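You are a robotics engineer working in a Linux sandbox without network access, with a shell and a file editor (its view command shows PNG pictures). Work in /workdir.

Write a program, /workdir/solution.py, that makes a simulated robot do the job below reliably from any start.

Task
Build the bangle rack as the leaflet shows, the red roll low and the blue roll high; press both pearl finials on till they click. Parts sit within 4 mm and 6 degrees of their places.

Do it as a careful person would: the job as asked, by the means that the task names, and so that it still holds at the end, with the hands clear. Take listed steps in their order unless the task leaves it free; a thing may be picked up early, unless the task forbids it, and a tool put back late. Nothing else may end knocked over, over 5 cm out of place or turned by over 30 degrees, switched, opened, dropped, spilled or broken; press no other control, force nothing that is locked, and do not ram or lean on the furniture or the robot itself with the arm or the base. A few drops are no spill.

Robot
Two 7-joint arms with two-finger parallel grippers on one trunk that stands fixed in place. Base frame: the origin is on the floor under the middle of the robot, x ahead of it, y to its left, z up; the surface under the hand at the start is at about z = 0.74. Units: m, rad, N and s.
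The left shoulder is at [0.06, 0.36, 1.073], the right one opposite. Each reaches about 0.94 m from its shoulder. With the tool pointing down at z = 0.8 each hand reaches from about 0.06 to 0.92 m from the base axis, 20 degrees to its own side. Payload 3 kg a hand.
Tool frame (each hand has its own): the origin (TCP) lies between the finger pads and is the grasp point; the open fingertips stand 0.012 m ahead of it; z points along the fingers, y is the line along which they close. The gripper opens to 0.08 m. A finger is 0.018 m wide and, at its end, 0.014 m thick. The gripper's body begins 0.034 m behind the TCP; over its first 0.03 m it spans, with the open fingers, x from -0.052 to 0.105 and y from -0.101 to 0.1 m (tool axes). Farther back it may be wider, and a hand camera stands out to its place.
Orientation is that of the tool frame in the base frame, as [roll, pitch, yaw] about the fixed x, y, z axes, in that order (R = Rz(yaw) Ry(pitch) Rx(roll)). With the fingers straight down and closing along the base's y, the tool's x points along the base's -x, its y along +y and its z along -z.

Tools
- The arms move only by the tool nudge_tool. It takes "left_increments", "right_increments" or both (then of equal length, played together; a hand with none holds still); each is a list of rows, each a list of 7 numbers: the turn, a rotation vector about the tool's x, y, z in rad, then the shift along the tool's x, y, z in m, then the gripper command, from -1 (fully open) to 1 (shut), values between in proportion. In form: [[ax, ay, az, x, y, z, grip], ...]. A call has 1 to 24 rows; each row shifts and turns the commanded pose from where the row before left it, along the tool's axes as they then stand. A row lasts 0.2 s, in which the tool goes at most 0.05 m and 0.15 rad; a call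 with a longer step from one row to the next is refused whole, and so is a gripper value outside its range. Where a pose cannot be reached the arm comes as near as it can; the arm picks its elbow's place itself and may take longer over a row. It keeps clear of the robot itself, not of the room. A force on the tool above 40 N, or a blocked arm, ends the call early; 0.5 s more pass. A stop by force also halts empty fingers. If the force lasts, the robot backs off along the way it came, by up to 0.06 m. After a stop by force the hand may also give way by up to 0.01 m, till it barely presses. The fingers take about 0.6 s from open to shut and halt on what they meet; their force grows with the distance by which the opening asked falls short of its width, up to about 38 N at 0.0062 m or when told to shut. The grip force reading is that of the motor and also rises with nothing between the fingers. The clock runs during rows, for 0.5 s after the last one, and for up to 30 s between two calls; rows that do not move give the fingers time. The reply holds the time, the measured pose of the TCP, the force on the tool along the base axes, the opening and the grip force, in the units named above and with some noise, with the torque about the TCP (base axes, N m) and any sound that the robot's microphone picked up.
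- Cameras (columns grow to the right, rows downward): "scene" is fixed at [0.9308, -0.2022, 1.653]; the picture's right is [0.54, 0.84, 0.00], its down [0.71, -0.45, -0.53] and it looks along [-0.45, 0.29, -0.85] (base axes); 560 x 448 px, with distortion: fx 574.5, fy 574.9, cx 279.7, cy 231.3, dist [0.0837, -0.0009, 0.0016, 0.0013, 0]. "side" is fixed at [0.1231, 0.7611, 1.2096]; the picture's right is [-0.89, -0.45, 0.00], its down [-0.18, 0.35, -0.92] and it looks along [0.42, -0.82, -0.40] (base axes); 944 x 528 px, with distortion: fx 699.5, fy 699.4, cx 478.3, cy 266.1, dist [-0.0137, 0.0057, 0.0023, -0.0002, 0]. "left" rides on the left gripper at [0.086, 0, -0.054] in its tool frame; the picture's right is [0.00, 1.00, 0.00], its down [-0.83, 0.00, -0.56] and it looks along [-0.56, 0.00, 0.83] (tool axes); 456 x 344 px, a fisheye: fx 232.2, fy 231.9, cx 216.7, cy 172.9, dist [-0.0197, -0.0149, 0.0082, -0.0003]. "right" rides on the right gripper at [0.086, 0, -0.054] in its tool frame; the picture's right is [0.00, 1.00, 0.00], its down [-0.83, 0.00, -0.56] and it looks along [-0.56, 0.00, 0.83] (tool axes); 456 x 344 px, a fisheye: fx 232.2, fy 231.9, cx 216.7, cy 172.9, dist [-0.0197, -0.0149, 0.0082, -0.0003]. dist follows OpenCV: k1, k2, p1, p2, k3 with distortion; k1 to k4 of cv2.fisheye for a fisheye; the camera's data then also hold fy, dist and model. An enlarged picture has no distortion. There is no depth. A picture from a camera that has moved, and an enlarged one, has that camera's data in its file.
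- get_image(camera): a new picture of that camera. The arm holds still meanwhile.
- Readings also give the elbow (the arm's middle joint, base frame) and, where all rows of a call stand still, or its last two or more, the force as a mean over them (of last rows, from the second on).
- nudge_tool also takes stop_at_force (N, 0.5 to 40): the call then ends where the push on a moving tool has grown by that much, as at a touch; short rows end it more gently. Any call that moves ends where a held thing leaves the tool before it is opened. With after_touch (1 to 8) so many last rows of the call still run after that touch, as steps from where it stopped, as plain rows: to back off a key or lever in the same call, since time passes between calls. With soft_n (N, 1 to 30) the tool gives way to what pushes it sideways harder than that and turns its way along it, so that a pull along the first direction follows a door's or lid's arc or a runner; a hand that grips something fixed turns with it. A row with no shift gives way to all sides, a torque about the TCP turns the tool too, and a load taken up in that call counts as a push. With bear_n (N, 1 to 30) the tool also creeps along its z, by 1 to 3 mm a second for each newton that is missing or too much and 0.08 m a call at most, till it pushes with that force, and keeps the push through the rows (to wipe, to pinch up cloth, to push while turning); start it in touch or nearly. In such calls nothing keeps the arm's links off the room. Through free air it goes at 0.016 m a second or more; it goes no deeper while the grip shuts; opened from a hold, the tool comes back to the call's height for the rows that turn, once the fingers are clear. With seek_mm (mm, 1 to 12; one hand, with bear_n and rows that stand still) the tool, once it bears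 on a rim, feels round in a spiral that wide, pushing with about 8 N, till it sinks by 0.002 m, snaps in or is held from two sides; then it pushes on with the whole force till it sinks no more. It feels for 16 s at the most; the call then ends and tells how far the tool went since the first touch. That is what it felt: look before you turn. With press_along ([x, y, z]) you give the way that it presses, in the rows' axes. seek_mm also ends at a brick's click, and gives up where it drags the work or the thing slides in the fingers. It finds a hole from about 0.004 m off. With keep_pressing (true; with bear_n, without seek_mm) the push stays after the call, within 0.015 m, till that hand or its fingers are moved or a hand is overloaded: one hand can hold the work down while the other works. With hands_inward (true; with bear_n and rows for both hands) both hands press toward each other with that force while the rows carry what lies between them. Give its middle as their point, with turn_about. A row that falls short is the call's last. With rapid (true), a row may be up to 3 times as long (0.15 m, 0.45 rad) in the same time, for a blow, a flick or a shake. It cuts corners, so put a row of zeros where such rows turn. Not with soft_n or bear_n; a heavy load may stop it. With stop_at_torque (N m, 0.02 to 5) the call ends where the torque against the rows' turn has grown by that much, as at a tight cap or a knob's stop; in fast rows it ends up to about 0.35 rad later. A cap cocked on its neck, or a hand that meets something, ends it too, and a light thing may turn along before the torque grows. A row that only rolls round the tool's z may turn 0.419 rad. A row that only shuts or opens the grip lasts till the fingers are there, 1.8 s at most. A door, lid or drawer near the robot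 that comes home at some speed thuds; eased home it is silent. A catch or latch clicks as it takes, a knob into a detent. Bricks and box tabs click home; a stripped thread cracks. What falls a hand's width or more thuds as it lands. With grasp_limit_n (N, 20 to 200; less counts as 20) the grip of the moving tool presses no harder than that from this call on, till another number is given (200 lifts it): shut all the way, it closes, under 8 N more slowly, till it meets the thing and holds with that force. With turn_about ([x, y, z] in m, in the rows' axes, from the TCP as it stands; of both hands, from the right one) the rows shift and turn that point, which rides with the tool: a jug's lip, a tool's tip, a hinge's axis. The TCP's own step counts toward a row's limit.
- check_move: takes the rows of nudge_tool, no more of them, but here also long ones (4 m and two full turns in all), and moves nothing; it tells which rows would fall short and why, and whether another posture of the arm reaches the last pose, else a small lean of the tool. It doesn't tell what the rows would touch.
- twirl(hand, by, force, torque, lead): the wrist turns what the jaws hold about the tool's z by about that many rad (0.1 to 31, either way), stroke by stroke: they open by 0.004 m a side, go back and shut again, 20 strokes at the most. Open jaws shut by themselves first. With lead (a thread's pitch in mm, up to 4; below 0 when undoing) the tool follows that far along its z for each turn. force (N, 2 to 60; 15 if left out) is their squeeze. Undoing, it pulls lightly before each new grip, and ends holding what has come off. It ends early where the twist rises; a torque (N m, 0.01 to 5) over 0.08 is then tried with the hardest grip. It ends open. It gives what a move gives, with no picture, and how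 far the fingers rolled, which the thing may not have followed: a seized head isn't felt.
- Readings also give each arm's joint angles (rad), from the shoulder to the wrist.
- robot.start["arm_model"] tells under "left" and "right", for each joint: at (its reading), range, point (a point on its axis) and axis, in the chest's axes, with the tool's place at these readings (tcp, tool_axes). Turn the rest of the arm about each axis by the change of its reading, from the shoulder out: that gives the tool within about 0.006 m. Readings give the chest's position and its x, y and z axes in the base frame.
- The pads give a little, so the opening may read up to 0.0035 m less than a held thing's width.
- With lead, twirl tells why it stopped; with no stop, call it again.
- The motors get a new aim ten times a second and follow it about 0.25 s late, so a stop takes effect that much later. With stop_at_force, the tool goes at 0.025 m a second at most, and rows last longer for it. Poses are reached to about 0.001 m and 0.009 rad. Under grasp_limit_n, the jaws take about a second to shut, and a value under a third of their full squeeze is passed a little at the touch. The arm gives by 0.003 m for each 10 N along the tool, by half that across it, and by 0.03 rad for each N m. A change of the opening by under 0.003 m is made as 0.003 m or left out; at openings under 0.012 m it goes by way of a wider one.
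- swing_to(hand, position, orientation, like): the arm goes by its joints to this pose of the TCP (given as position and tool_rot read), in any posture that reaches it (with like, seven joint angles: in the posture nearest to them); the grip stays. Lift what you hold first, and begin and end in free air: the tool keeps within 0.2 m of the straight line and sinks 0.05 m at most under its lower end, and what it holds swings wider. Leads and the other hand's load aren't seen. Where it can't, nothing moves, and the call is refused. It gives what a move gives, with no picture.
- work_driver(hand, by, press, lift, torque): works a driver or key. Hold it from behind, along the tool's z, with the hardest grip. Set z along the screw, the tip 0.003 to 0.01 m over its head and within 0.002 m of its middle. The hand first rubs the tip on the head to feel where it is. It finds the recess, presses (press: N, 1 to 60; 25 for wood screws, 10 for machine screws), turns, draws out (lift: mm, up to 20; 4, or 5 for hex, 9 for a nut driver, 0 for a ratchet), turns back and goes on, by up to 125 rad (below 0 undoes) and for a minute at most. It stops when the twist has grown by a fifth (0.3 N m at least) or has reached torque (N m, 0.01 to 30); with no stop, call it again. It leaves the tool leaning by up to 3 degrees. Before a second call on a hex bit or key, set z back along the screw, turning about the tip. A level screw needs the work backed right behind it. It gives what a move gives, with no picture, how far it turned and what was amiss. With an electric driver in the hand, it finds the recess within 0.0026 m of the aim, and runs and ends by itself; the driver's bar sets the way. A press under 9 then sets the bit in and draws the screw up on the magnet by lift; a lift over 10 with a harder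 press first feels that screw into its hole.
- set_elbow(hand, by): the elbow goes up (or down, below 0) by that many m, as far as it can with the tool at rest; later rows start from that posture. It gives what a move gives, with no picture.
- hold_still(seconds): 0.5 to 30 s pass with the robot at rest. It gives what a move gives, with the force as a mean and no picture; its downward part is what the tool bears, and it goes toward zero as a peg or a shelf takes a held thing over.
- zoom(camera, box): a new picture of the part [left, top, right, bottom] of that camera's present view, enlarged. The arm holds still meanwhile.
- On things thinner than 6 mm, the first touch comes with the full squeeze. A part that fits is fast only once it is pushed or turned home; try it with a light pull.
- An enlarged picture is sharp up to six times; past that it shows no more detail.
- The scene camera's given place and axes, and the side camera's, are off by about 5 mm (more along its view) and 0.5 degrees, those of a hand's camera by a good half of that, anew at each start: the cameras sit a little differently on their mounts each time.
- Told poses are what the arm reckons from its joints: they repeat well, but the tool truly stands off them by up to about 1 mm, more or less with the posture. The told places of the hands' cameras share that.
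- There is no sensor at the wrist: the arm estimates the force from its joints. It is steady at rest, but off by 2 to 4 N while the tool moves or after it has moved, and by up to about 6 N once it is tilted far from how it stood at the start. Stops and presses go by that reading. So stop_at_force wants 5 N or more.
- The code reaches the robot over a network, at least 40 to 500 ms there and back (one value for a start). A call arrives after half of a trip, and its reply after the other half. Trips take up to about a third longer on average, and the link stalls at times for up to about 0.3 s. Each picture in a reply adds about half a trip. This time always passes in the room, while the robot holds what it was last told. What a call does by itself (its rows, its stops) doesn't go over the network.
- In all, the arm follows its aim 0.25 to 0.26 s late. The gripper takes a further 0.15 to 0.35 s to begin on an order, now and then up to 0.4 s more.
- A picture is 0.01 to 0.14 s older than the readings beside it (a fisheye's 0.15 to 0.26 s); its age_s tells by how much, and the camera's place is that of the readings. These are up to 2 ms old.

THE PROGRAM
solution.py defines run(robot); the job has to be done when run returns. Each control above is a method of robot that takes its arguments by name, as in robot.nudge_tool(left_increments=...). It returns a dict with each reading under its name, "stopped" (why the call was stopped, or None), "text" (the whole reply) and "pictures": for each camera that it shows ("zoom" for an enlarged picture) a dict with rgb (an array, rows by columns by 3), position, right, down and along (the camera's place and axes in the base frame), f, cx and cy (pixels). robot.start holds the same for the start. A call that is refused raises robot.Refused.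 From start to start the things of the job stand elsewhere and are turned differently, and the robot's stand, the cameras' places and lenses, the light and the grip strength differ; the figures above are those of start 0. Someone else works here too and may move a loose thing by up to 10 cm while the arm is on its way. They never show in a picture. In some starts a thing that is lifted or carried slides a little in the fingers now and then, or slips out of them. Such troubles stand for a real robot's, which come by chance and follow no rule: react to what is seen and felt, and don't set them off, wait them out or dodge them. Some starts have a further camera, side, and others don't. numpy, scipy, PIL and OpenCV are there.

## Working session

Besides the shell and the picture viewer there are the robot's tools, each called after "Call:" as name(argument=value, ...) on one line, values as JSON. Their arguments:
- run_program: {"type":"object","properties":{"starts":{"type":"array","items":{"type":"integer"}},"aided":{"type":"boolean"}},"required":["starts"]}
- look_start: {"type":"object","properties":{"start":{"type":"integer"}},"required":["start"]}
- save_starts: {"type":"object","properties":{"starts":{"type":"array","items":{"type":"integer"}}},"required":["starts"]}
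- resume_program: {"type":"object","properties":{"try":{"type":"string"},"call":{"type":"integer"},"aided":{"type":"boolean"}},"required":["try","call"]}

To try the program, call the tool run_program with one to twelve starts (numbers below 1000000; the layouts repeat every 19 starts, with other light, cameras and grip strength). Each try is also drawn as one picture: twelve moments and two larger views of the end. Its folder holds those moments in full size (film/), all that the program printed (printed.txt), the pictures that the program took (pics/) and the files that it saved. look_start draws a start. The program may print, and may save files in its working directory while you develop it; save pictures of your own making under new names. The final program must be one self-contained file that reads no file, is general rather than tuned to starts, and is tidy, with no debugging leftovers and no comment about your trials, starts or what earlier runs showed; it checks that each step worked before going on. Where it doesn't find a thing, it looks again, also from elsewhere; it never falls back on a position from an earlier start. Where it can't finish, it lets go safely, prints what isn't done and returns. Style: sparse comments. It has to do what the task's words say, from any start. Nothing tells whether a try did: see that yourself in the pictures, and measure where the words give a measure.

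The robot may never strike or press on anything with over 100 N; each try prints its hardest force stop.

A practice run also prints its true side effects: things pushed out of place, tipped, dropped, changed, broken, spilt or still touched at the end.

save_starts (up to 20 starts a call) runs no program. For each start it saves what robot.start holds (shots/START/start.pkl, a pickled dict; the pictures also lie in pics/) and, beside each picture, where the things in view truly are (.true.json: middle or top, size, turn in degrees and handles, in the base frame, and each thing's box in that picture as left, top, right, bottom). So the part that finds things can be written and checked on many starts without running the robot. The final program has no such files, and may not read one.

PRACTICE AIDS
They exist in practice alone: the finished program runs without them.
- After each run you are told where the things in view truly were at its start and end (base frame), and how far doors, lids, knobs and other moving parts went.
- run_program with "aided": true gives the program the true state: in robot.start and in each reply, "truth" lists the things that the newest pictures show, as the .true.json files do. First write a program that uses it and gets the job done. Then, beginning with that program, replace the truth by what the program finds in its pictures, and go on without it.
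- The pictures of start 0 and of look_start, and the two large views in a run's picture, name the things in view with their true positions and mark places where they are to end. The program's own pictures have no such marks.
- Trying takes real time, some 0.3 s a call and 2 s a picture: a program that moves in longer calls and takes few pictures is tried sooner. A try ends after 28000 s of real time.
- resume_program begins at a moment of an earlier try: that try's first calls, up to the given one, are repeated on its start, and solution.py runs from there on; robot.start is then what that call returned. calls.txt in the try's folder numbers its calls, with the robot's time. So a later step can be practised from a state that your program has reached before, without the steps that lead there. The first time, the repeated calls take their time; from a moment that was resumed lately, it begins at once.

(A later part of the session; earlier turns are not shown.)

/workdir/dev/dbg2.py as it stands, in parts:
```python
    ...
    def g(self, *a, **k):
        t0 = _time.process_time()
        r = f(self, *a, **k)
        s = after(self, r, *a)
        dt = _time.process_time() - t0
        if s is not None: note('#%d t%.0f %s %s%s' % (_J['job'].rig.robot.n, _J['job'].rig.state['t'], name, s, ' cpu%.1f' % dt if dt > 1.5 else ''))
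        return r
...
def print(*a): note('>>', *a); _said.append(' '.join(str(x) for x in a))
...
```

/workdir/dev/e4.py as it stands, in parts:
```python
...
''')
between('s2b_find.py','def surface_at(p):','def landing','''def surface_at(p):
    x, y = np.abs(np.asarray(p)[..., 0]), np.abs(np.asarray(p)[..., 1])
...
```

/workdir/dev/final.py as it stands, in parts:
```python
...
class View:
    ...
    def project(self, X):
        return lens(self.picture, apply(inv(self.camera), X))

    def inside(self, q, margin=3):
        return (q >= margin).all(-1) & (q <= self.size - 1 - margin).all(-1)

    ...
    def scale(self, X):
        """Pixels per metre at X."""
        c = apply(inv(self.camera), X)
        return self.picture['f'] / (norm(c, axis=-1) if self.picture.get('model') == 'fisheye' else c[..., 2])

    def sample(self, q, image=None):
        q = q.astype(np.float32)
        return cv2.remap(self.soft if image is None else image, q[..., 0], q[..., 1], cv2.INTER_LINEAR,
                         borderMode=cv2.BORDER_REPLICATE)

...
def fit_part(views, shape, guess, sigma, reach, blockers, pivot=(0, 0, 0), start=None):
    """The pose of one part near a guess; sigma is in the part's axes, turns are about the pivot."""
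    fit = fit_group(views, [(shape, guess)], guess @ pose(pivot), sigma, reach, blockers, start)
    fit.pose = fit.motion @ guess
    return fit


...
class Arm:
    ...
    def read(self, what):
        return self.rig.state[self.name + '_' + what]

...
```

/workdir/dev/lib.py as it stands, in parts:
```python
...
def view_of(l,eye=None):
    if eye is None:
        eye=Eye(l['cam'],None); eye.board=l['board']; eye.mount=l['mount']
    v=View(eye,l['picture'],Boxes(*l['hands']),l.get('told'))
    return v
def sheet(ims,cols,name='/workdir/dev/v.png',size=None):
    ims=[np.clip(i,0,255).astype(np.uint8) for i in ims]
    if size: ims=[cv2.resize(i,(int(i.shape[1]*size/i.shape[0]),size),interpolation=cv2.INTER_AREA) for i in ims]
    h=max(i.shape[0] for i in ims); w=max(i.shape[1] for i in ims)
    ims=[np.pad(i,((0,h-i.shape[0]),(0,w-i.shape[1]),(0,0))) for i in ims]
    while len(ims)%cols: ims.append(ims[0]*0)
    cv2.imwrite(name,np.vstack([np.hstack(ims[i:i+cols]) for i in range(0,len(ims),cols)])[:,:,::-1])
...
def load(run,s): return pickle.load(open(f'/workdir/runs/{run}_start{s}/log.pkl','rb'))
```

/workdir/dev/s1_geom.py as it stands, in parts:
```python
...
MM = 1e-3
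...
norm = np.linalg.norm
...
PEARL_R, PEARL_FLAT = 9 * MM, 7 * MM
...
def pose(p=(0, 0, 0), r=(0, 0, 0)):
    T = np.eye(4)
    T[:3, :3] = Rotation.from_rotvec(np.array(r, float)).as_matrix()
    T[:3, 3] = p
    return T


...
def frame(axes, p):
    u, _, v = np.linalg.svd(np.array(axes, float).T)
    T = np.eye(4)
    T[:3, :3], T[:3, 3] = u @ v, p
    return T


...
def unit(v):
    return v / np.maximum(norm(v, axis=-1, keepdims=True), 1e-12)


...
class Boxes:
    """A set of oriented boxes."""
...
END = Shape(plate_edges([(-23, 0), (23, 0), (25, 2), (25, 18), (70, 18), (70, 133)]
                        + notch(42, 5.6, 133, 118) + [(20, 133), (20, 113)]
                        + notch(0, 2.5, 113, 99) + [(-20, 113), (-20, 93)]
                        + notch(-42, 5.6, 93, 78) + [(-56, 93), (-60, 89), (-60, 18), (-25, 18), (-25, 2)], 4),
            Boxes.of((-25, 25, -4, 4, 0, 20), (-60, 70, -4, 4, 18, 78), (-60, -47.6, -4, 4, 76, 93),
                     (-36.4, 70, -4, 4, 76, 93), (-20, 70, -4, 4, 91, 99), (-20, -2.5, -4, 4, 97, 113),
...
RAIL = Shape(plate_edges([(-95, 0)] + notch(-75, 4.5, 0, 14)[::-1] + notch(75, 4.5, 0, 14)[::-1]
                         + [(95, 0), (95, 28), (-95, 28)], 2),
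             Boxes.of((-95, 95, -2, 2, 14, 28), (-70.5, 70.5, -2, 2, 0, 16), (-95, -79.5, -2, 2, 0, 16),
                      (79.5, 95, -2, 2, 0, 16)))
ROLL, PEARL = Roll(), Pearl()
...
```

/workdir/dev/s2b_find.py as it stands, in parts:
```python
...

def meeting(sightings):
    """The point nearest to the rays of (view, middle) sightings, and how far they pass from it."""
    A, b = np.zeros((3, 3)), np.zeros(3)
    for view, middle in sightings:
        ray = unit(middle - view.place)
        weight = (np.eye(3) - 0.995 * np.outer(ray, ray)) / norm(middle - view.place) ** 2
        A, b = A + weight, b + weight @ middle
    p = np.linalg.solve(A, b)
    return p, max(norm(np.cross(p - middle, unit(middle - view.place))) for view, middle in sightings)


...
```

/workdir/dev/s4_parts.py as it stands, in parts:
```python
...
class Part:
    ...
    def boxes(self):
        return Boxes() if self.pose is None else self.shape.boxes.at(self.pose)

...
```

```bash
cd /workdir/dev; cat dbg.py dbg2.py; echo ------; cat lib.py; echo -----; cat t21.py; echo ----; cat fb.py; echo ---; cat t22.py; echo; cat t24.py
```

```text
import pickle as _pickle, time as _time
LOG = []
def fmt(T):
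    return '%s %s' % (np.round(T[:3, 3] * 1e3, 1), np.round(turn_of(T) * 1e3))
class Spy:
    def __init__(self, robot):
        self._r = robot; self.start = robot.start; self.Refused = robot.Refused; self.n = 0; self.truth = robot.start.get('truth')
    def __getattr__(self, name):
        def f(**k):
            self.n += 1
            if self.n > 1100: raise RuntimeError('too many calls')
            r = getattr(self._r, name)(**k)
            if r.get('truth'): self.truth = r['truth']
            if name not in ('zoom', 'get_image', 'check_move'):
                known = ('t:', 'left_', 'right_', 'chest', 'stops so far', 'left joints allow', 'right joints allow')
                extra = [l for l in r['text'].split('\n') if not l.startswith(known)]
                if extra and not (len(extra) == 1 and 'as much as was asked' in extra[0]): note('   #%d' % self.n, name, [e.replace("the force on the tool changed by as much as was asked; the commanded pose now lies on the row's line, as far along as the tool got", 'TOUCH') for e in extra])
            return r
        return f
_picture = Rig.picture
def _logged(self, eye, box=None):
    v = _picture(self, eye, box)
    LOG.append(dict(n=getattr(self.robot, 'n', 0), cam=eye.name, picture=v.picture, told=v.told, board=eye.board.copy(), mount=eye.mount.copy(), hands=(v.hands.frames, v.hands.halves),
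                    arms={a.name: (a.tool, a.width, a.camera_in_tool, a.eye.board.copy(), a.eye.mount.copy()) for a in self.arms}, truth=getattr(self.robot, 'truth', None)))
    return v
Rig.picture = _logged
def save_log():
    _pickle.dump(LOG, open('log.pkl', 'wb'))
_out = []
def note(*a):
    _out.append(' '.join(str(x) for x in a))
def save_notes():
    open('notes.txt', 'w').write('\n'.join(_out) + '\n')
import traceback as _tb
_J = {}
def _truth_err(part):
    job = _J['job']; tr = job.rig.robot.truth
    if not tr or part.pose is None or 'P' not in _J: return ''
    key = {End: 'rack end', Rail: 'tie rail', BangleRoll: 'bangle roll', Finial: 'pearl finial'}[type(part)]
    c = apply(part.pose, {End: (0.005, 0, 0.0705), Rail: (0, 0, 0.014)}.get(type(part), (0, 0, 0)))
    ts = [(np.array(t['centre']) - _J['P'], t) for t in tr if t['name'] == key]
    if not ts: return 'est %s no truth' % np.round(c * 1e3, 1)
    p, t = min(ts, key=lambda x: norm(x[0] - c))
    return 'est %s err %s yaw %s tilt %s' % (np.round(c * 1e3, 1), np.round((c - p) * 1e3, 1), t['yaw'], t['tilt'])
def _wrap(cls, name, after):
    f = getattr(cls, name)
    def g(self, *a, **k):
        t0 = _time.process_time()
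        r = f(self, *a, **k)
        s = after(self, r, *a)
        dt = _time.process_time() - t0
        if s is not None: note('#%d t%.0f %s %s%s' % (_J['job'].rig.robot.n, _J['job'].rig.state['t'], name, s, ' cpu%.1f' % dt if dt > 1.5 else ''))
        return r
    setattr(cls, name, g)
def _p(part): return '%s L%d sh %.2f %s' % (part.name, len(LOG) - 1, getattr(part, 'share', -1), _truth_err(part)) if 'job' in _J else None
def _plan(p): return None if p is None else '%s c%.2f hand %s w%.3f to %s t%.0f' % (p.arm.name, p.cost, np.round(p.arm.coordinates(p.hand) * [1e3, 1e3, 1e3, 1, 1, 1], 1), p.opening, np.round(p.goal[:2, 3] * 1e3), np.degrees(np.arccos(p.goal[2, 2].clip(-1, 1))))
def _hold(job):
    a, part = job.held
    return '%s tool %s F %s w %.4f grip %s' % (_p(part), np.round(a.tool[:3, 3] * 1e3, 1), a.force, a.width, np.round(job.grip[:3, 3] * 1e3, 1))
_wrap(Job, 'spot', lambda s, r, part, *a: '%s %s' % (r, _p(part)))
_wrap(Job, 'study', lambda s, r, part: None if isinstance(part, Finial) else '%s %s off %.1f' % (r, _p(part), part.off(part.goals) * 1e3))
_wrap(Job, 'study_finial', lambda s, r, part: '%s %s hole %s' % (r, _p(part), None if part.pose is None else np.round(np.degrees(part.tilt))))
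_take = Job.take
def _take2(self, part, plan):
    note('#%d take %s %s' % (self.rig.robot.n, part.name, _plan(plan))); return _take(self, part, plan)
Job.take = _take2
_wrap(Job, 'clear_ahead', lambda s, r: '')
_wrap(Job, 'check_hold', lambda s, r: _hold(s))
_wrap(Arm, 'touch', lambda s, r, *a: '%s tool %s F %s' % (r, np.round(s.tool[:3, 3] * 1e3, 1), s.force))
_wrap(Job, 'seen_goal', lambda s, r, goal: 'L%d sh %.2f shift %s' % (len(LOG) - 1, s.share, np.round((r[:3, 3] - goal[:3, 3]) * 1e3, 1)))
_wrap(Job, 'recover', lambda s, r: '')
_wrap(Arm, 'calibrate', lambda s, r: '%s sh %.2f board %s' % (s.name, r.share, fmt(pose(-_J.get('P', np.zeros(3))) @ s.eye.board)))
_wrap(Arm, 'seek', lambda s, r, *a: 'tool %s' % np.round(s.tool[:3, 3] * 1e3, 1))
_fh = find_hole
def find_hole(sg, b):
    r = _fh(sg, b); p, miss = meeting(sg)
    note('      hole n%d tilt %.0f dark %.3f h %.1f miss %.1f' % (len(sg), np.degrees(np.arccos(-r[0][2])), r[1], (p[2] - surface_at(p)) * 1e3, miss * 1e3)); return r
_init = Job.__init__
def _init2(self, robot):
    _init(self, robot); _J['job'] = self
    for t in robot.truth or []:
        if t['name'] == 'rack plinth': _J['P'] = np.array(t['centre']) - [0, 0, 0.011]
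Job.__init__ = _init2
_pic2 = Rig.picture
def _pic3(self, eye, box=None):
    v = _pic2(self, eye, box)
    job = _J['job']
    LOG[-1].update(parts=[(p.name, None if p.pose is None else p.pose.copy()) for p in job.parts], P=_J.get('P'), fixed=(job.fixed.frames, job.fixed.halves), held=job.held and job.parts.index(job.held[1]), grip=getattr(job, 'grip', None))
    note_elbow(self)
    return v
Rig.picture = _pic3
def note_elbow(rig):
    for a in rig.arms:
        e = a.read('elbow')
        if abs(e[1]) > 0.53: note('ELBOW', a.name, e, a.read('joint angles'))
_print = print
_said = []
def print(*a): note('>>', *a); _said.append(' '.join(str(x) for x in a))
_run = run
def run(robot):
    np.set_printoptions(suppress=True, linewidth=200)
    try: _run(Spy(robot))
    except Exception: note(_tb.format_exc()); _print(_tb.format_exc()[-500:])
    finally:
        save_notes(); save_log()
        _print(' | '.join(s[:70] for s in _said if not s.startswith('done'))[-400:])
------
import pickle,json,time,glob,sys
for _f in ['/workdir/dev/'+n+'.py' for n in 's1_geom s2_see s2b_find s3_arm s4_parts s5_job'.split()]: exec(compile(open(_f).read(),_f,'exec'))
np.set_printoptions(suppress=True,linewidth=200)
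def fmt(T): return '%s %s' % (np.round(T[:3, 3] * 1e3, 1), np.round(turn_of(T) * 1e3))
def log_of(run): return pickle.load(open(glob.glob(f'/workdir/runs/{run}*/log.pkl')[0],'rb'))
def view_of(l,eye=None):
    if eye is None:
        eye=Eye(l['cam'],None); eye.board=l['board']; eye.mount=l['mount']
    v=View(eye,l['picture'],Boxes(*l['hands']),l.get('told'))
    return v
def sheet(ims,cols,name='/workdir/dev/v.png',size=None):
    ims=[np.clip(i,0,255).astype(np.uint8) for i in ims]
    if size: ims=[cv2.resize(i,(int(i.shape[1]*size/i.shape[0]),size),interpolation=cv2.INTER_AREA) for i in ims]
    h=max(i.shape[0] for i in ims); w=max(i.shape[1] for i in ims)
    ims=[np.pad(i,((0,h-i.shape[0]),(0,w-i.shape[1]),(0,0))) for i in ims]
    while len(ims)%cols: ims.append(ims[0]*0)
    cv2.imwrite(name,np.vstack([np.hstack(ims[i:i+cols]) for i in range(0,len(ims),cols)])[:,:,::-1])
def draw(v,items,up=1):
    im=cv2.resize(v.rgb.astype(np.uint8),None,fx=up,fy=up,interpolation=cv2.INTER_CUBIC)
    for sh,T in items:
        eye=apply(inv(T),v.place); P=sh.outline(eye)[0]; P=P[sh.visible(eye)]
        for q in v.project(apply(T,P)):
            if abs(q).max()<3000: cv2.circle(im,tuple(np.round(((q+0.5)*up-0.5)*16).astype(int)),16,(0,255,0),-1,cv2.LINE_AA,4)
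    return im
class FakeRobot:
    def __init__(s,n): s.start=pickle.load(open(f'/workdir/shots/{n}/start.pkl','rb'))
def truth_of(n): return json.load(open(glob.glob(f'/workdir/shots/{n}/**/*scene.true.json',recursive=True)[0]))
def load(run,s): return pickle.load(open(f'/workdir/runs/{run}_start{s}/log.pkl','rb'))
-----
from lib import *
D=[d for d in pickle.load(open('fin2.pkl','rb')) if not d['held']]
SH={'end':END,'rail':RAIL,'roll':ROLL,'finial':PEARL}
if len(sys.argv)>1: exec(open(sys.argv[1]).read())
rng=np.random.default_rng(0); R=[]; bad=[]
t0=time.time()
for k,d in enumerate(D):
    v=view_of(d); b=sum((SH[n.split()[-1]].boxes.at(T) for n,T in d['parts']),Boxes(*d['fixed']))
    p=d['p'].copy(); p[2]-=1e-3*np.cos(np.radians(d['t']['tilt']))
    f=find_ball(v,p+rng.normal(0,2e-3,3),12*MM,b)
    ray=unit(p-v.place); e=norm(np.cross(f.middle-p,ray))*1e3; r=(norm(f.middle-v.place)/norm(p-v.place)-1)
    R.append((e,r,f.score,f.share,f.count))
    if e>3 or f.score<0.3 or f.share<0.6 or abs(r)>0.06:
        im=draw(v,[(PEARL,frame([[1,0,0],[0,1,0],[0,0,1]],f.middle)@pose(r=(0,0,0)))]); cv2.putText(im,'%s:%d e%.1f r%.2f sc%.2f sh%.2f'%(d['src'][-2:],d['i'],e,r,f.score,f.share),(3,14),0,0.55,(0,0,255),2); bad.append(im)
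R=np.array(R); print(len(D),'bad',len(bad),'time',time.time()-t0); print('pct',np.percentile(np.abs(R),[1,5,50,95,99],axis=0).round(2))
if bad: sheet(bad[:24],6,size=230)
----
def find_ball(view, near, reach, blockers):
    """The fit of a finial within reach of a point."""
    ray = unit(near - view.place)
    u = unit(np.cross(ray, [0.61, 0.79, 0.03]))
    v = np.cross(ray, u)
    step = 0.4 * MM
    grid = np.arange(-reach - 11 * MM, reach + 11 * MM, step)
    q = view.project(near + grid[:, None, None] * u + grid[None, :, None] * v)
    patch = cv2.GaussianBlur(np.log(view.sample(q) + 15), (0, 0), 1.0)
    slope = np.gradient(patch, axis=0) + 1j * np.gradient(patch, axis=1)
    slope *= view.inside(q)[..., None]
    size = np.sqrt((np.abs(slope) ** 2).mean(2)) + 0.008
    k = np.arange(-27, 28) * step
    at = k[:, None] + 1j * k[None]
    ring = np.exp(-0.5 * ((np.abs(at) - PEARL_R) / (0.4 * MM)) ** 2)
    out = np.exp(-1j * np.angle(at))
    score = (0.7 * fftconvolve((slope ** 2).mean(2) / size ** 2, ring * out ** 2, 'valid')
             + 0.3 * fftconvolve(slope[..., 2] / size, ring * out, 'valid')).real / ring.sum()
    i, j = np.unravel_index(score.argmax(), score.shape)
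    guess = frame([u, v, ray], near + grid[i + 27] * u + grid[j + 27] * v)
    fit = fit_part([view], PEARL, guess, [0.002, 0.002, 0.008, 1e-6, 1e-6, 1e-6], 0.8 * MM, blockers)
    fit.score, fit.middle = score[i, j], fit.pose[:3, 3]
    global DBG; DBG=(patch,score,guess)
    return fit
---
from lib import *
def job_from(run,s,i):
    L=load(run,s); l=L[i]
    job=Job(FakeRobot(s%19))
    for a in job.arms:
        tool,w,cit,board,mount=l['arms'][a.name]; a.eye.board=board; a.eye.mount=mount
        T=board@tool; job.rig.state[a.name+'_position']=T[:3,3]; job.rig.state[a.name+'_tool_rot']=Rotation.from_matrix(T[:3,:3]).as_euler('xyz'); job.rig.state[a.name+'_width']=w; a.lose_aim()
    for p,(n,T) in zip(job.parts,l['parts']): p.pose=T
    job.fixed=Boxes(*l['fixed'])
    if l['held'] is not None: job.held=(job.arms[l['cam']=='right'],job.parts[l['held']]); job.grip=l['grip']
    return job,L
if __name__=='__main__':
    job,L=job_from('016',6,126)
    arm,part=job.held
    print(strain(arm,arm.tool),len(job.resting_places(part)),part.tilt, room_costs(np.array([arm.tool]),0.03,job.obstacles(part)))
    p=best_plan([arm], part, [(0.0, arm.tool, part.opening)], job.resting_places(part), job.obstacles(part)); print(p and fmt(p.goal))

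from lib import *
SH={'end':END,'rail':RAIL,'roll':ROLL,'finial':PEARL}
def test(run,s,idx,k,colour):
    L=load(run,s); l=L[idx[-1]]; views=[view_of(L[i]) for i in idx]
    P=L[idx[-1]+1]['parts']
    known=[(j,SH[n.split()[-1]].boxes.at(T)) for j,(n,T) in enumerate(P) if T is not None and j!=k]
    fixed=Boxes(*L[-1]['fixed']); leaf=Boxes(fixed.frames[-2:],fixed.halves[-2:])
    blockers=sum((b for j,b in known),FIXTURES)
    alike=leaf if colour!='wood' else sum((b for j,b in known),leaf+FIXTURES)
    t=time.time(); ev=[Evidence(v,colour,blockers,alike) for v in views]; t1=time.time()
    shape=SH[P[k][0].split()[-1]]
    G=hunt(shape,ev); t2=time.time()
    vs=[flattened(v,colour) if shape is ROLL else v for v in views]
    fits=[fit_part(vs,shape,g,[.01,.01,.01,1e-6 if shape is ROLL else .15,.1,.1],4*MM,blockers+fixed,shape.points.mean(0)) for g in G]
    print(run,s,idx,P[k][0],'t %.1f %.1f %.1f'%(t1-t,t2-t1,time.time()-t2),[round(f.share,2) for f in fits])
    if not fits: return []
    f=max(fits,key=lambda f:f.share)
    c=apply(f.pose,{END:(0.005,0,0.0705),RAIL:(0,0,0.014)}.get(shape,(0,0,0)))
    tr=[np.array(x['centre'])-l['P'] for i in idx for x in L[i]['truth'] if x['name']=={END:'rack end',RAIL:'tie rail',ROLL:'bangle roll'}[shape]]
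    print('     err',np.round(min([c-p for p in tr],key=norm)*1e3,1))
    return [draw(views[0],[(shape,f.pose)]),np.repeat((ev[0].image[150:450,200:700,None]+1)*127,3,2)]
if __name__=='__main__':
    ims=[]
    ims+=test('015',1,[45,46],1,'wood'); ims+=test('015',1,[45],1,'wood')
    ims+=test('016',14,[58,59],4,'blue'); ims+=test('016',14,[61],4,'blue'); ims+=test('016',4,[61,62],4,'blue')
    ims+=test('015',12,[71,72],4,'blue'); ims+=test('016',14,[13,14,15,16],3,'red'); ims+=test('016',14,[7,8,15,16],2,'pink')
    sheet(ims,4,size=260)
```

```bash
cd /workdir/dev; cat > fb2.py <<'EOF'
import os
POL=float(os.environ.get('POL',0.15)); SHARP=float(os.environ.get('SHARP',1.0)); NPK=int(os.environ.get('NPK',4)); WS=float(os.environ.get('WS',1.0))
def find_ball(view, near, reach, blockers):
    """The best fit of a finial's outline within reach of a point."""
    ray = unit(near - view.place)
    u = unit(np.cross(ray, [0.61, 0.79, 0.03]))
    v = np.cross(ray, u)
    step = 0.4 * MM
    grid = np.arange(-reach - 11 * MM, reach + 11 * MM, step)
    q = view.project(near + grid[:, None, None] * u + grid[None, :, None] * v)
    patch = cv2.GaussianBlur(np.log(view.sample(q) + 15), (0, 0), 1.0)
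    slope = np.gradient(patch, axis=0) + 1j * np.gradient(patch, axis=1)
    slope *= view.inside(q)[..., None]
    size = np.sqrt((np.abs(slope) ** 2).mean(2)) + 0.008
    k = np.arange(-27, 28) * step
    at = k[:, None] + 1j * k[None]
    ring = np.exp(-0.5 * ((np.abs(at) - PEARL_R) / (0.4 * MM)) ** 2)
    out = np.exp(-1j * np.angle(at))
    score = ((1-POL) * fftconvolve((slope ** 2).mean(2) / size ** 2, ring * out ** 2, 'valid')
             + POL * fftconvolve(slope[..., 2] / size, ring * out, 'valid')).real / ring.sum()
    sharp = score - SHARP * cv2.GaussianBlur(score, (0, 0), 4.0)
    peaks = np.argwhere(sharp == cv2.dilate(sharp, np.ones((5, 5))))
    fits = []
    for i, j in sorted(peaks, key=lambda p: -sharp[tuple(p)])[:NPK]:
        guess = frame([u, v, ray], near + grid[i + 27] * u + grid[j + 27] * v)
        fit = fit_part([view], PEARL, guess, [0.002, 0.002, 0.008, 1e-6, 1e-6, 1e-6], 0.8 * MM, blockers)
        fit.score, fit.middle, fit.sharp = score[i, j], fit.pose[:3, 3], sharp[i,j]
        fits.append(fit)
    f= max(fits, key=lambda f: f.share + WS*f.score); f.all=fits
    return f
EOF
cat > t26.py <<'EOF'
from lib import *
D=[d for d in pickle.load(open('fin2.pkl','rb')) if not d['held'] and not d['src'].endswith('t15')]
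SH={'end':END,'rail':RAIL,'roll':ROLL,'finial':PEARL}
exec(open('fb2.py').read())
rng=np.random.default_rng(0); R=[]; W=[]; bad=[]
t0=time.time()
for k,d in enumerate(D):
    v=view_of(d); b=sum((SH[n.split()[-1]].boxes.at(T) for n,T in d['parts']),Boxes(*d['fixed']))
    p=d['p'].copy(); p[2]-=1e-3*np.cos(np.radians(d['t']['tilt']))
    f=find_ball(v,p+rng.normal(0,2e-3,3),12*MM,b)
    ray=unit(p-v.place); E=lambda f:norm(np.cross(f.middle-p,ray))*1e3; r=(norm(f.middle-v.place)/norm(p-v.place)-1)
    R.append((E(f),r,f.score,f.share,f.count,f.sharp))
    W+=[(g.score,g.share,g.sharp) for g in f.all if E(g)>3]
    if E(f)>3: bad.append('%s:%d %.1f '%(d['src'][-2:],d['i'],E(f))+str([(round(E(g),1),round(g.score,2),round(g.share,2),round(g.sharp,2)) for g in f.all]))
R=np.array(R); W=np.array(W); g=R[R[:,0]<3]
print(POL,SHARP,NPK,WS,len(D),'bad',len(bad),'t %.0f'%(time.time()-t0),'good score/share/sharp pct',np.percentile(g[:,[2,3,5]],[0,1,5,50],axis=0).round(2).T.tolist(),'wrong',np.percentile(W,[50,95,99,100],axis=0).round(2).T.tolist())
for b in bad: print('    ',b.replace('np.float64',''))
EOF
nproc; for pol in 0 0.15 0.3; do for sh in 0 1; do POL=$pol SHARP=$sh python3 t26.py > o_${pol}_$sh.txt & done; done; wait; cat o_0*.txt; rm o_0*.txt
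```

```text
2
0.15 0.0 4 1.0 280 bad 1 t 56 good score/share/sharp pct [[0.28, 0.36, 0.46, 0.71], [0.5, 0.77, 0.91, 1.0], [0.28, 0.36, 0.46, 0.71]] wrong [[0.1, 0.29, 0.39, 0.69], [0.17, 0.54, 0.71, 1.0], [0.1, 0.29, 0.39, 0.69]]
     t6:85 3.1 [((3.1), (0.69), (1.0), (0.69)), ((4.5), (0.27), (0.19), (0.27)), ((8.0), (0.21), (0.33), (0.21)), ((16.6), (0.0), (0.06), (0.0))]
0.15 1.0 4 1.0 280 bad 1 t 56 good score/share/sharp pct [[0.28, 0.33, 0.46, 0.71], [0.77, 0.79, 0.92, 1.0], [0.12, 0.16, 0.24, 0.33]] wrong [[0.09, 0.34, 0.41, 0.69], [0.21, 0.56, 0.77, 1.0], [0.07, 0.12, 0.13, 0.29]]
     t6:85 3.1 [((3.1), (0.69), (1.0), (0.29)), ((8.2), (0.2), (0.38), (0.09)), ((17.7), (-0.06), (0.02), (0.07)), ((4.6), (0.26), (0.21), (0.07))]
0.3 0.0 4 1.0 280 bad 1 t 57 good score/share/sharp pct [[0.2, 0.33, 0.45, 0.72], [0.5, 0.77, 0.91, 1.0], [0.2, 0.33, 0.45, 0.72]] wrong [[0.09, 0.27, 0.35, 0.74], [0.15, 0.48, 0.74, 1.0], [0.09, 0.27, 0.35, 0.74]]
     t6:85 3.1 [((3.1), (0.74), (1.0), (0.74)), ((4.5), (0.25), (0.19), (0.25)), ((16.3), (0.0), (0.0), (0.0)), ((16.5), (-0.02), (0.15), (-0.02))]
0.3 1.0 4 1.0 280 bad 1 t 57 good score/share/sharp pct [[0.2, 0.33, 0.44, 0.72], [0.5, 0.77, 0.91, 1.0], [0.1, 0.19, 0.26, 0.34]] wrong [[0.09, 0.32, 0.39, 0.74], [0.19, 0.55, 0.86, 1.0], [0.07, 0.12, 0.14, 0.34]]
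     t6:85 3.1 [((3.1), (0.74), (1.0), (0.34)), ((4.1), (0.25), (0.19), (0.06)), ((17.7), (-0.07), (0.02), (0.06)), ((6.0), (0.07), (0.06), (0.05))]
0.0 0.0 4 1.0 280 bad 1 t 57 good score/share/sharp pct [[0.26, 0.37, 0.46, 0.72], [0.77, 0.79, 0.92, 1.0], [0.26, 0.37, 0.46, 0.72]] wrong [[0.13, 0.35, 0.45, 0.64], [0.19, 0.54, 0.71, 1.0], [0.13, 0.35, 0.45, 0.64]]
     t6:85 3.1 [((3.1), (0.64), (1.0), (0.64)), ((8.6), (0.33), (0.33), (0.33)), ((4.5), (0.28), (0.19), (0.28)), ((16.6), (0.07), (0.06), (0.07))]
0.0 1.0 4 1.0 280 bad 1 t 58 good score/share/sharp pct [[0.26, 0.37, 0.46, 0.72], [0.77, 0.79, 0.92, 1.0], [0.12, 0.18, 0.22, 0.31]] wrong [[0.13, 0.39, 0.48, 0.64], [0.21, 0.54, 0.64, 1.0], [0.09, 0.15, 0.17, 0.24]]
     t6:85 3.1 [((3.1), (0.64), (1.0), (0.24)), ((8.7), (0.33), (0.35), (0.14)), ((17.7), (-0.05), (0.02), (0.07)), ((4.8), (0.27), (0.21), (0.07))]
```

```bash
cd /workdir/dev; cat ed.py; cat t20.py; python3 - <<'EOF'
from ed import *
import re
s=open('s2b_find.py').read()
a=s.index('def find_ball'); b=s.index('def meeting')
new='''def find_ball(view, near, reach, blockers):
    """The middle of a finial within reach of a point, or None."""
    ray = unit(near - view.place)
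    u = unit(np.cross(ray, [0.61, 0.79, 0.03]))
    v = np.cross(ray, u)
    step = 0.4 * MM
    grid = np.arange(-reach - 11 * MM, reach + 11 * MM, step)
    q = view.project(near + grid[:, None, None] * u + grid[None, :, None] * v)
    patch = cv2.GaussianBlur(np.log(view.sample(q) + 15), (0, 0), 1.0)
    slope = (np.gradient(patch, axis=0) + 1j * np.gradient(patch, axis=1)) * view.inside(q)[..., None]
    size = np.sqrt((np.abs(slope) ** 2).mean(2)) + 0.008
    k = np.arange(-27, 28) * step
    at = k[:, None] + 1j * k[None]
    ring = np.exp(-0.5 * ((np.abs(at) - PEARL_R) / (0.4 * MM)) ** 2)
    score = fftconvolve((slope ** 2).mean(2) / size ** 2, ring * np.exp(-2j * np.angle(at)), 'valid').real / ring.sum()
    sharp = score - cv2.GaussianBlur(score, (0, 0), 4.0)
    peaks = np.argwhere(sharp == cv2.dilate(sharp, np.ones((5, 5))))
    best = (1.0, None)
    for i, j in sorted(peaks, key=lambda peak: -sharp[tuple(peak)])[:4]:
        guess = frame([u, v, ray], near + grid[i + 27] * u + grid[j + 27] * v)
        fit = fit_part([view], PEARL, guess, [0.002, 0.002, 0.008, 1e-6, 1e-6, 1e-6], 0.8 * MM, blockers)
        in_range = abs(norm(fit.pose[:3, 3] - view.place) / norm(near - view.place) - 1) < 0.1
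        if fit.share > 0.6 and fit.count > 15 and in_range and fit.share + score[i, j] > best[0]:
            best = fit.share + score[i, j], fit.pose[:3, 3]
    return best[1]


'''
open('s2b_find.py','w').write(s[:a]+new+s[b:])
EOF
cat > t27.py <<'EOF'
from lib import *
D=[d for d in pickle.load(open('fin2.pkl','rb')) if not d['held'] and not d['src'].endswith('t15')]
SH={'end':END,'rail':RAIL,'roll':ROLL,'finial':PEARL}
G=[]
for d in D:
    if G and G[-1][-1]['src']==d['src'] and norm(G[-1][-1]['p']-d['p'])<1.5e-3 and abs(G[-1][-1]['t']['tilt']-d['t']['tilt'])<4: G[-1].append(d)
    else: G.append([d])
print(len(G),[ (g[0]['src'][-3:],len(g),g[0]['t']['tilt']) for g in G if g[0]['t']['tilt']>10])
ims=[]
for g in G:
    if g[0]['t']['tilt']>10:
        for d in g[:4]:
            v=view_of(d); p=d['p']; q=v.project(p); r=v.scale(p)*0.014
            M=np.array([[r/70,0,q[0]-r],[0,r/70,q[1]-r]])
            im=cv2.warpAffine(v.rgb,M,(140,140),flags=cv2.WARP_INVERSE_MAP|cv2.INTER_LINEAR)
            cv2.putText(im,'%s:%d t%d'%(d['src'][-2:],d['i'],d['t']['tilt']),(2,12),0,0.45,(0,0,255),1); ims.append(im)
print(len(ims)); sheet(ims[:88],11)
print(D[0]['t'])
EOF
python3 t27.py
```

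```text
def sub(f,a,b,n=1):
    s=open(f).read(); assert s.count(a)>=1,(f,a); open(f,'w').write(s.replace(a,b) if n==0 else s.replace(a,b,n))
def between(f,a,b,new):
    s=open(f).read(); i=s.index(a); j=s.index(b,i) if b else len(s); open(f,'w').write(s[:i]+new+s[j:])
# dataset of finial close-ups
from lib import *
import os
D=[]
SH={'end':END,'rail':RAIL,'roll':ROLL,'finial':PEARL}
for f in sorted(glob.glob('/workdir/runs/01[4-9]_start*/log.pkl')+glob.glob('/workdir/runs/0[2-9]*_start*/log.pkl')):
    L=pickle.load(open(f,'rb'))
    for i,l in enumerate(L):
        if l['cam']=='scene' or l['picture'].get('model')=='fisheye' or not l.get('truth') or l.get('P') is None: continue
        v=view_of(l)
        mid=v.camera
        span=v.size[0]/v.picture['f']
        if span>0.55: continue
        held=l['held'] is not None and l['held']>=5
        for t in l['truth']:
            if t['name']!='pearl finial': continue
            p=np.array(t['centre'])-l['P']; q=v.project(p)
            if not (np.abs(q/v.size-0.5)<0.36).all(): continue
            parts=[(n,T) for k,(n,T) in enumerate(l['parts']) if T is not None and not (k>=5 and norm(T[:3,3]-p)<0.03)]
            pic=dict(l['picture']); pic['rgb']=np.asarray(pic['rgb']).astype(np.uint8)
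            D.append(dict(src=f.split('/')[-2],i=i,n=l['n'],cam=l['cam'],picture=pic,told=l['told'],board=l['board'],mount=l['mount'],hands=l['hands'],p=p,t=t,held=held,parts=parts,fixed=l['fixed']))
pickle.dump(D,open('fin2.pkl','wb')); print(len(D),sum(d['held'] for d in D)); print(D[0]['t'], D[0]['picture']['rgb'].shape)
103 [('t11', 2, 143), ('rt1', 2, 77), ('t11', 2, 143), ('t11', 3, 143), ('t11', 3, 143), ('t11', 5, 77), ('t12', 2, 120), ('rt2', 2, 120), ('rt2', 3, 120), ('rt2', 3, 120), ('rt2', 3, 77), ('t17', 2, 15), ('t17', 3, 15), ('t17', 14, 13), ('rt6', 2, 120), ('rt6', 3, 120), ('rt6', 3, 120), ('rt6', 3, 77), ('rt6', 5, 120), ('rt6', 8, 77), ('rt6', 10, 105)]
61
{'name': 'pearl finial', 'centre': [0.491, 0.296, 0.748], 'size': [0.018, 0.018, 0.016], 'yaw': 59.0, 'tilt': 143, 'foot_top_z': [0.736, 0.76]}
```

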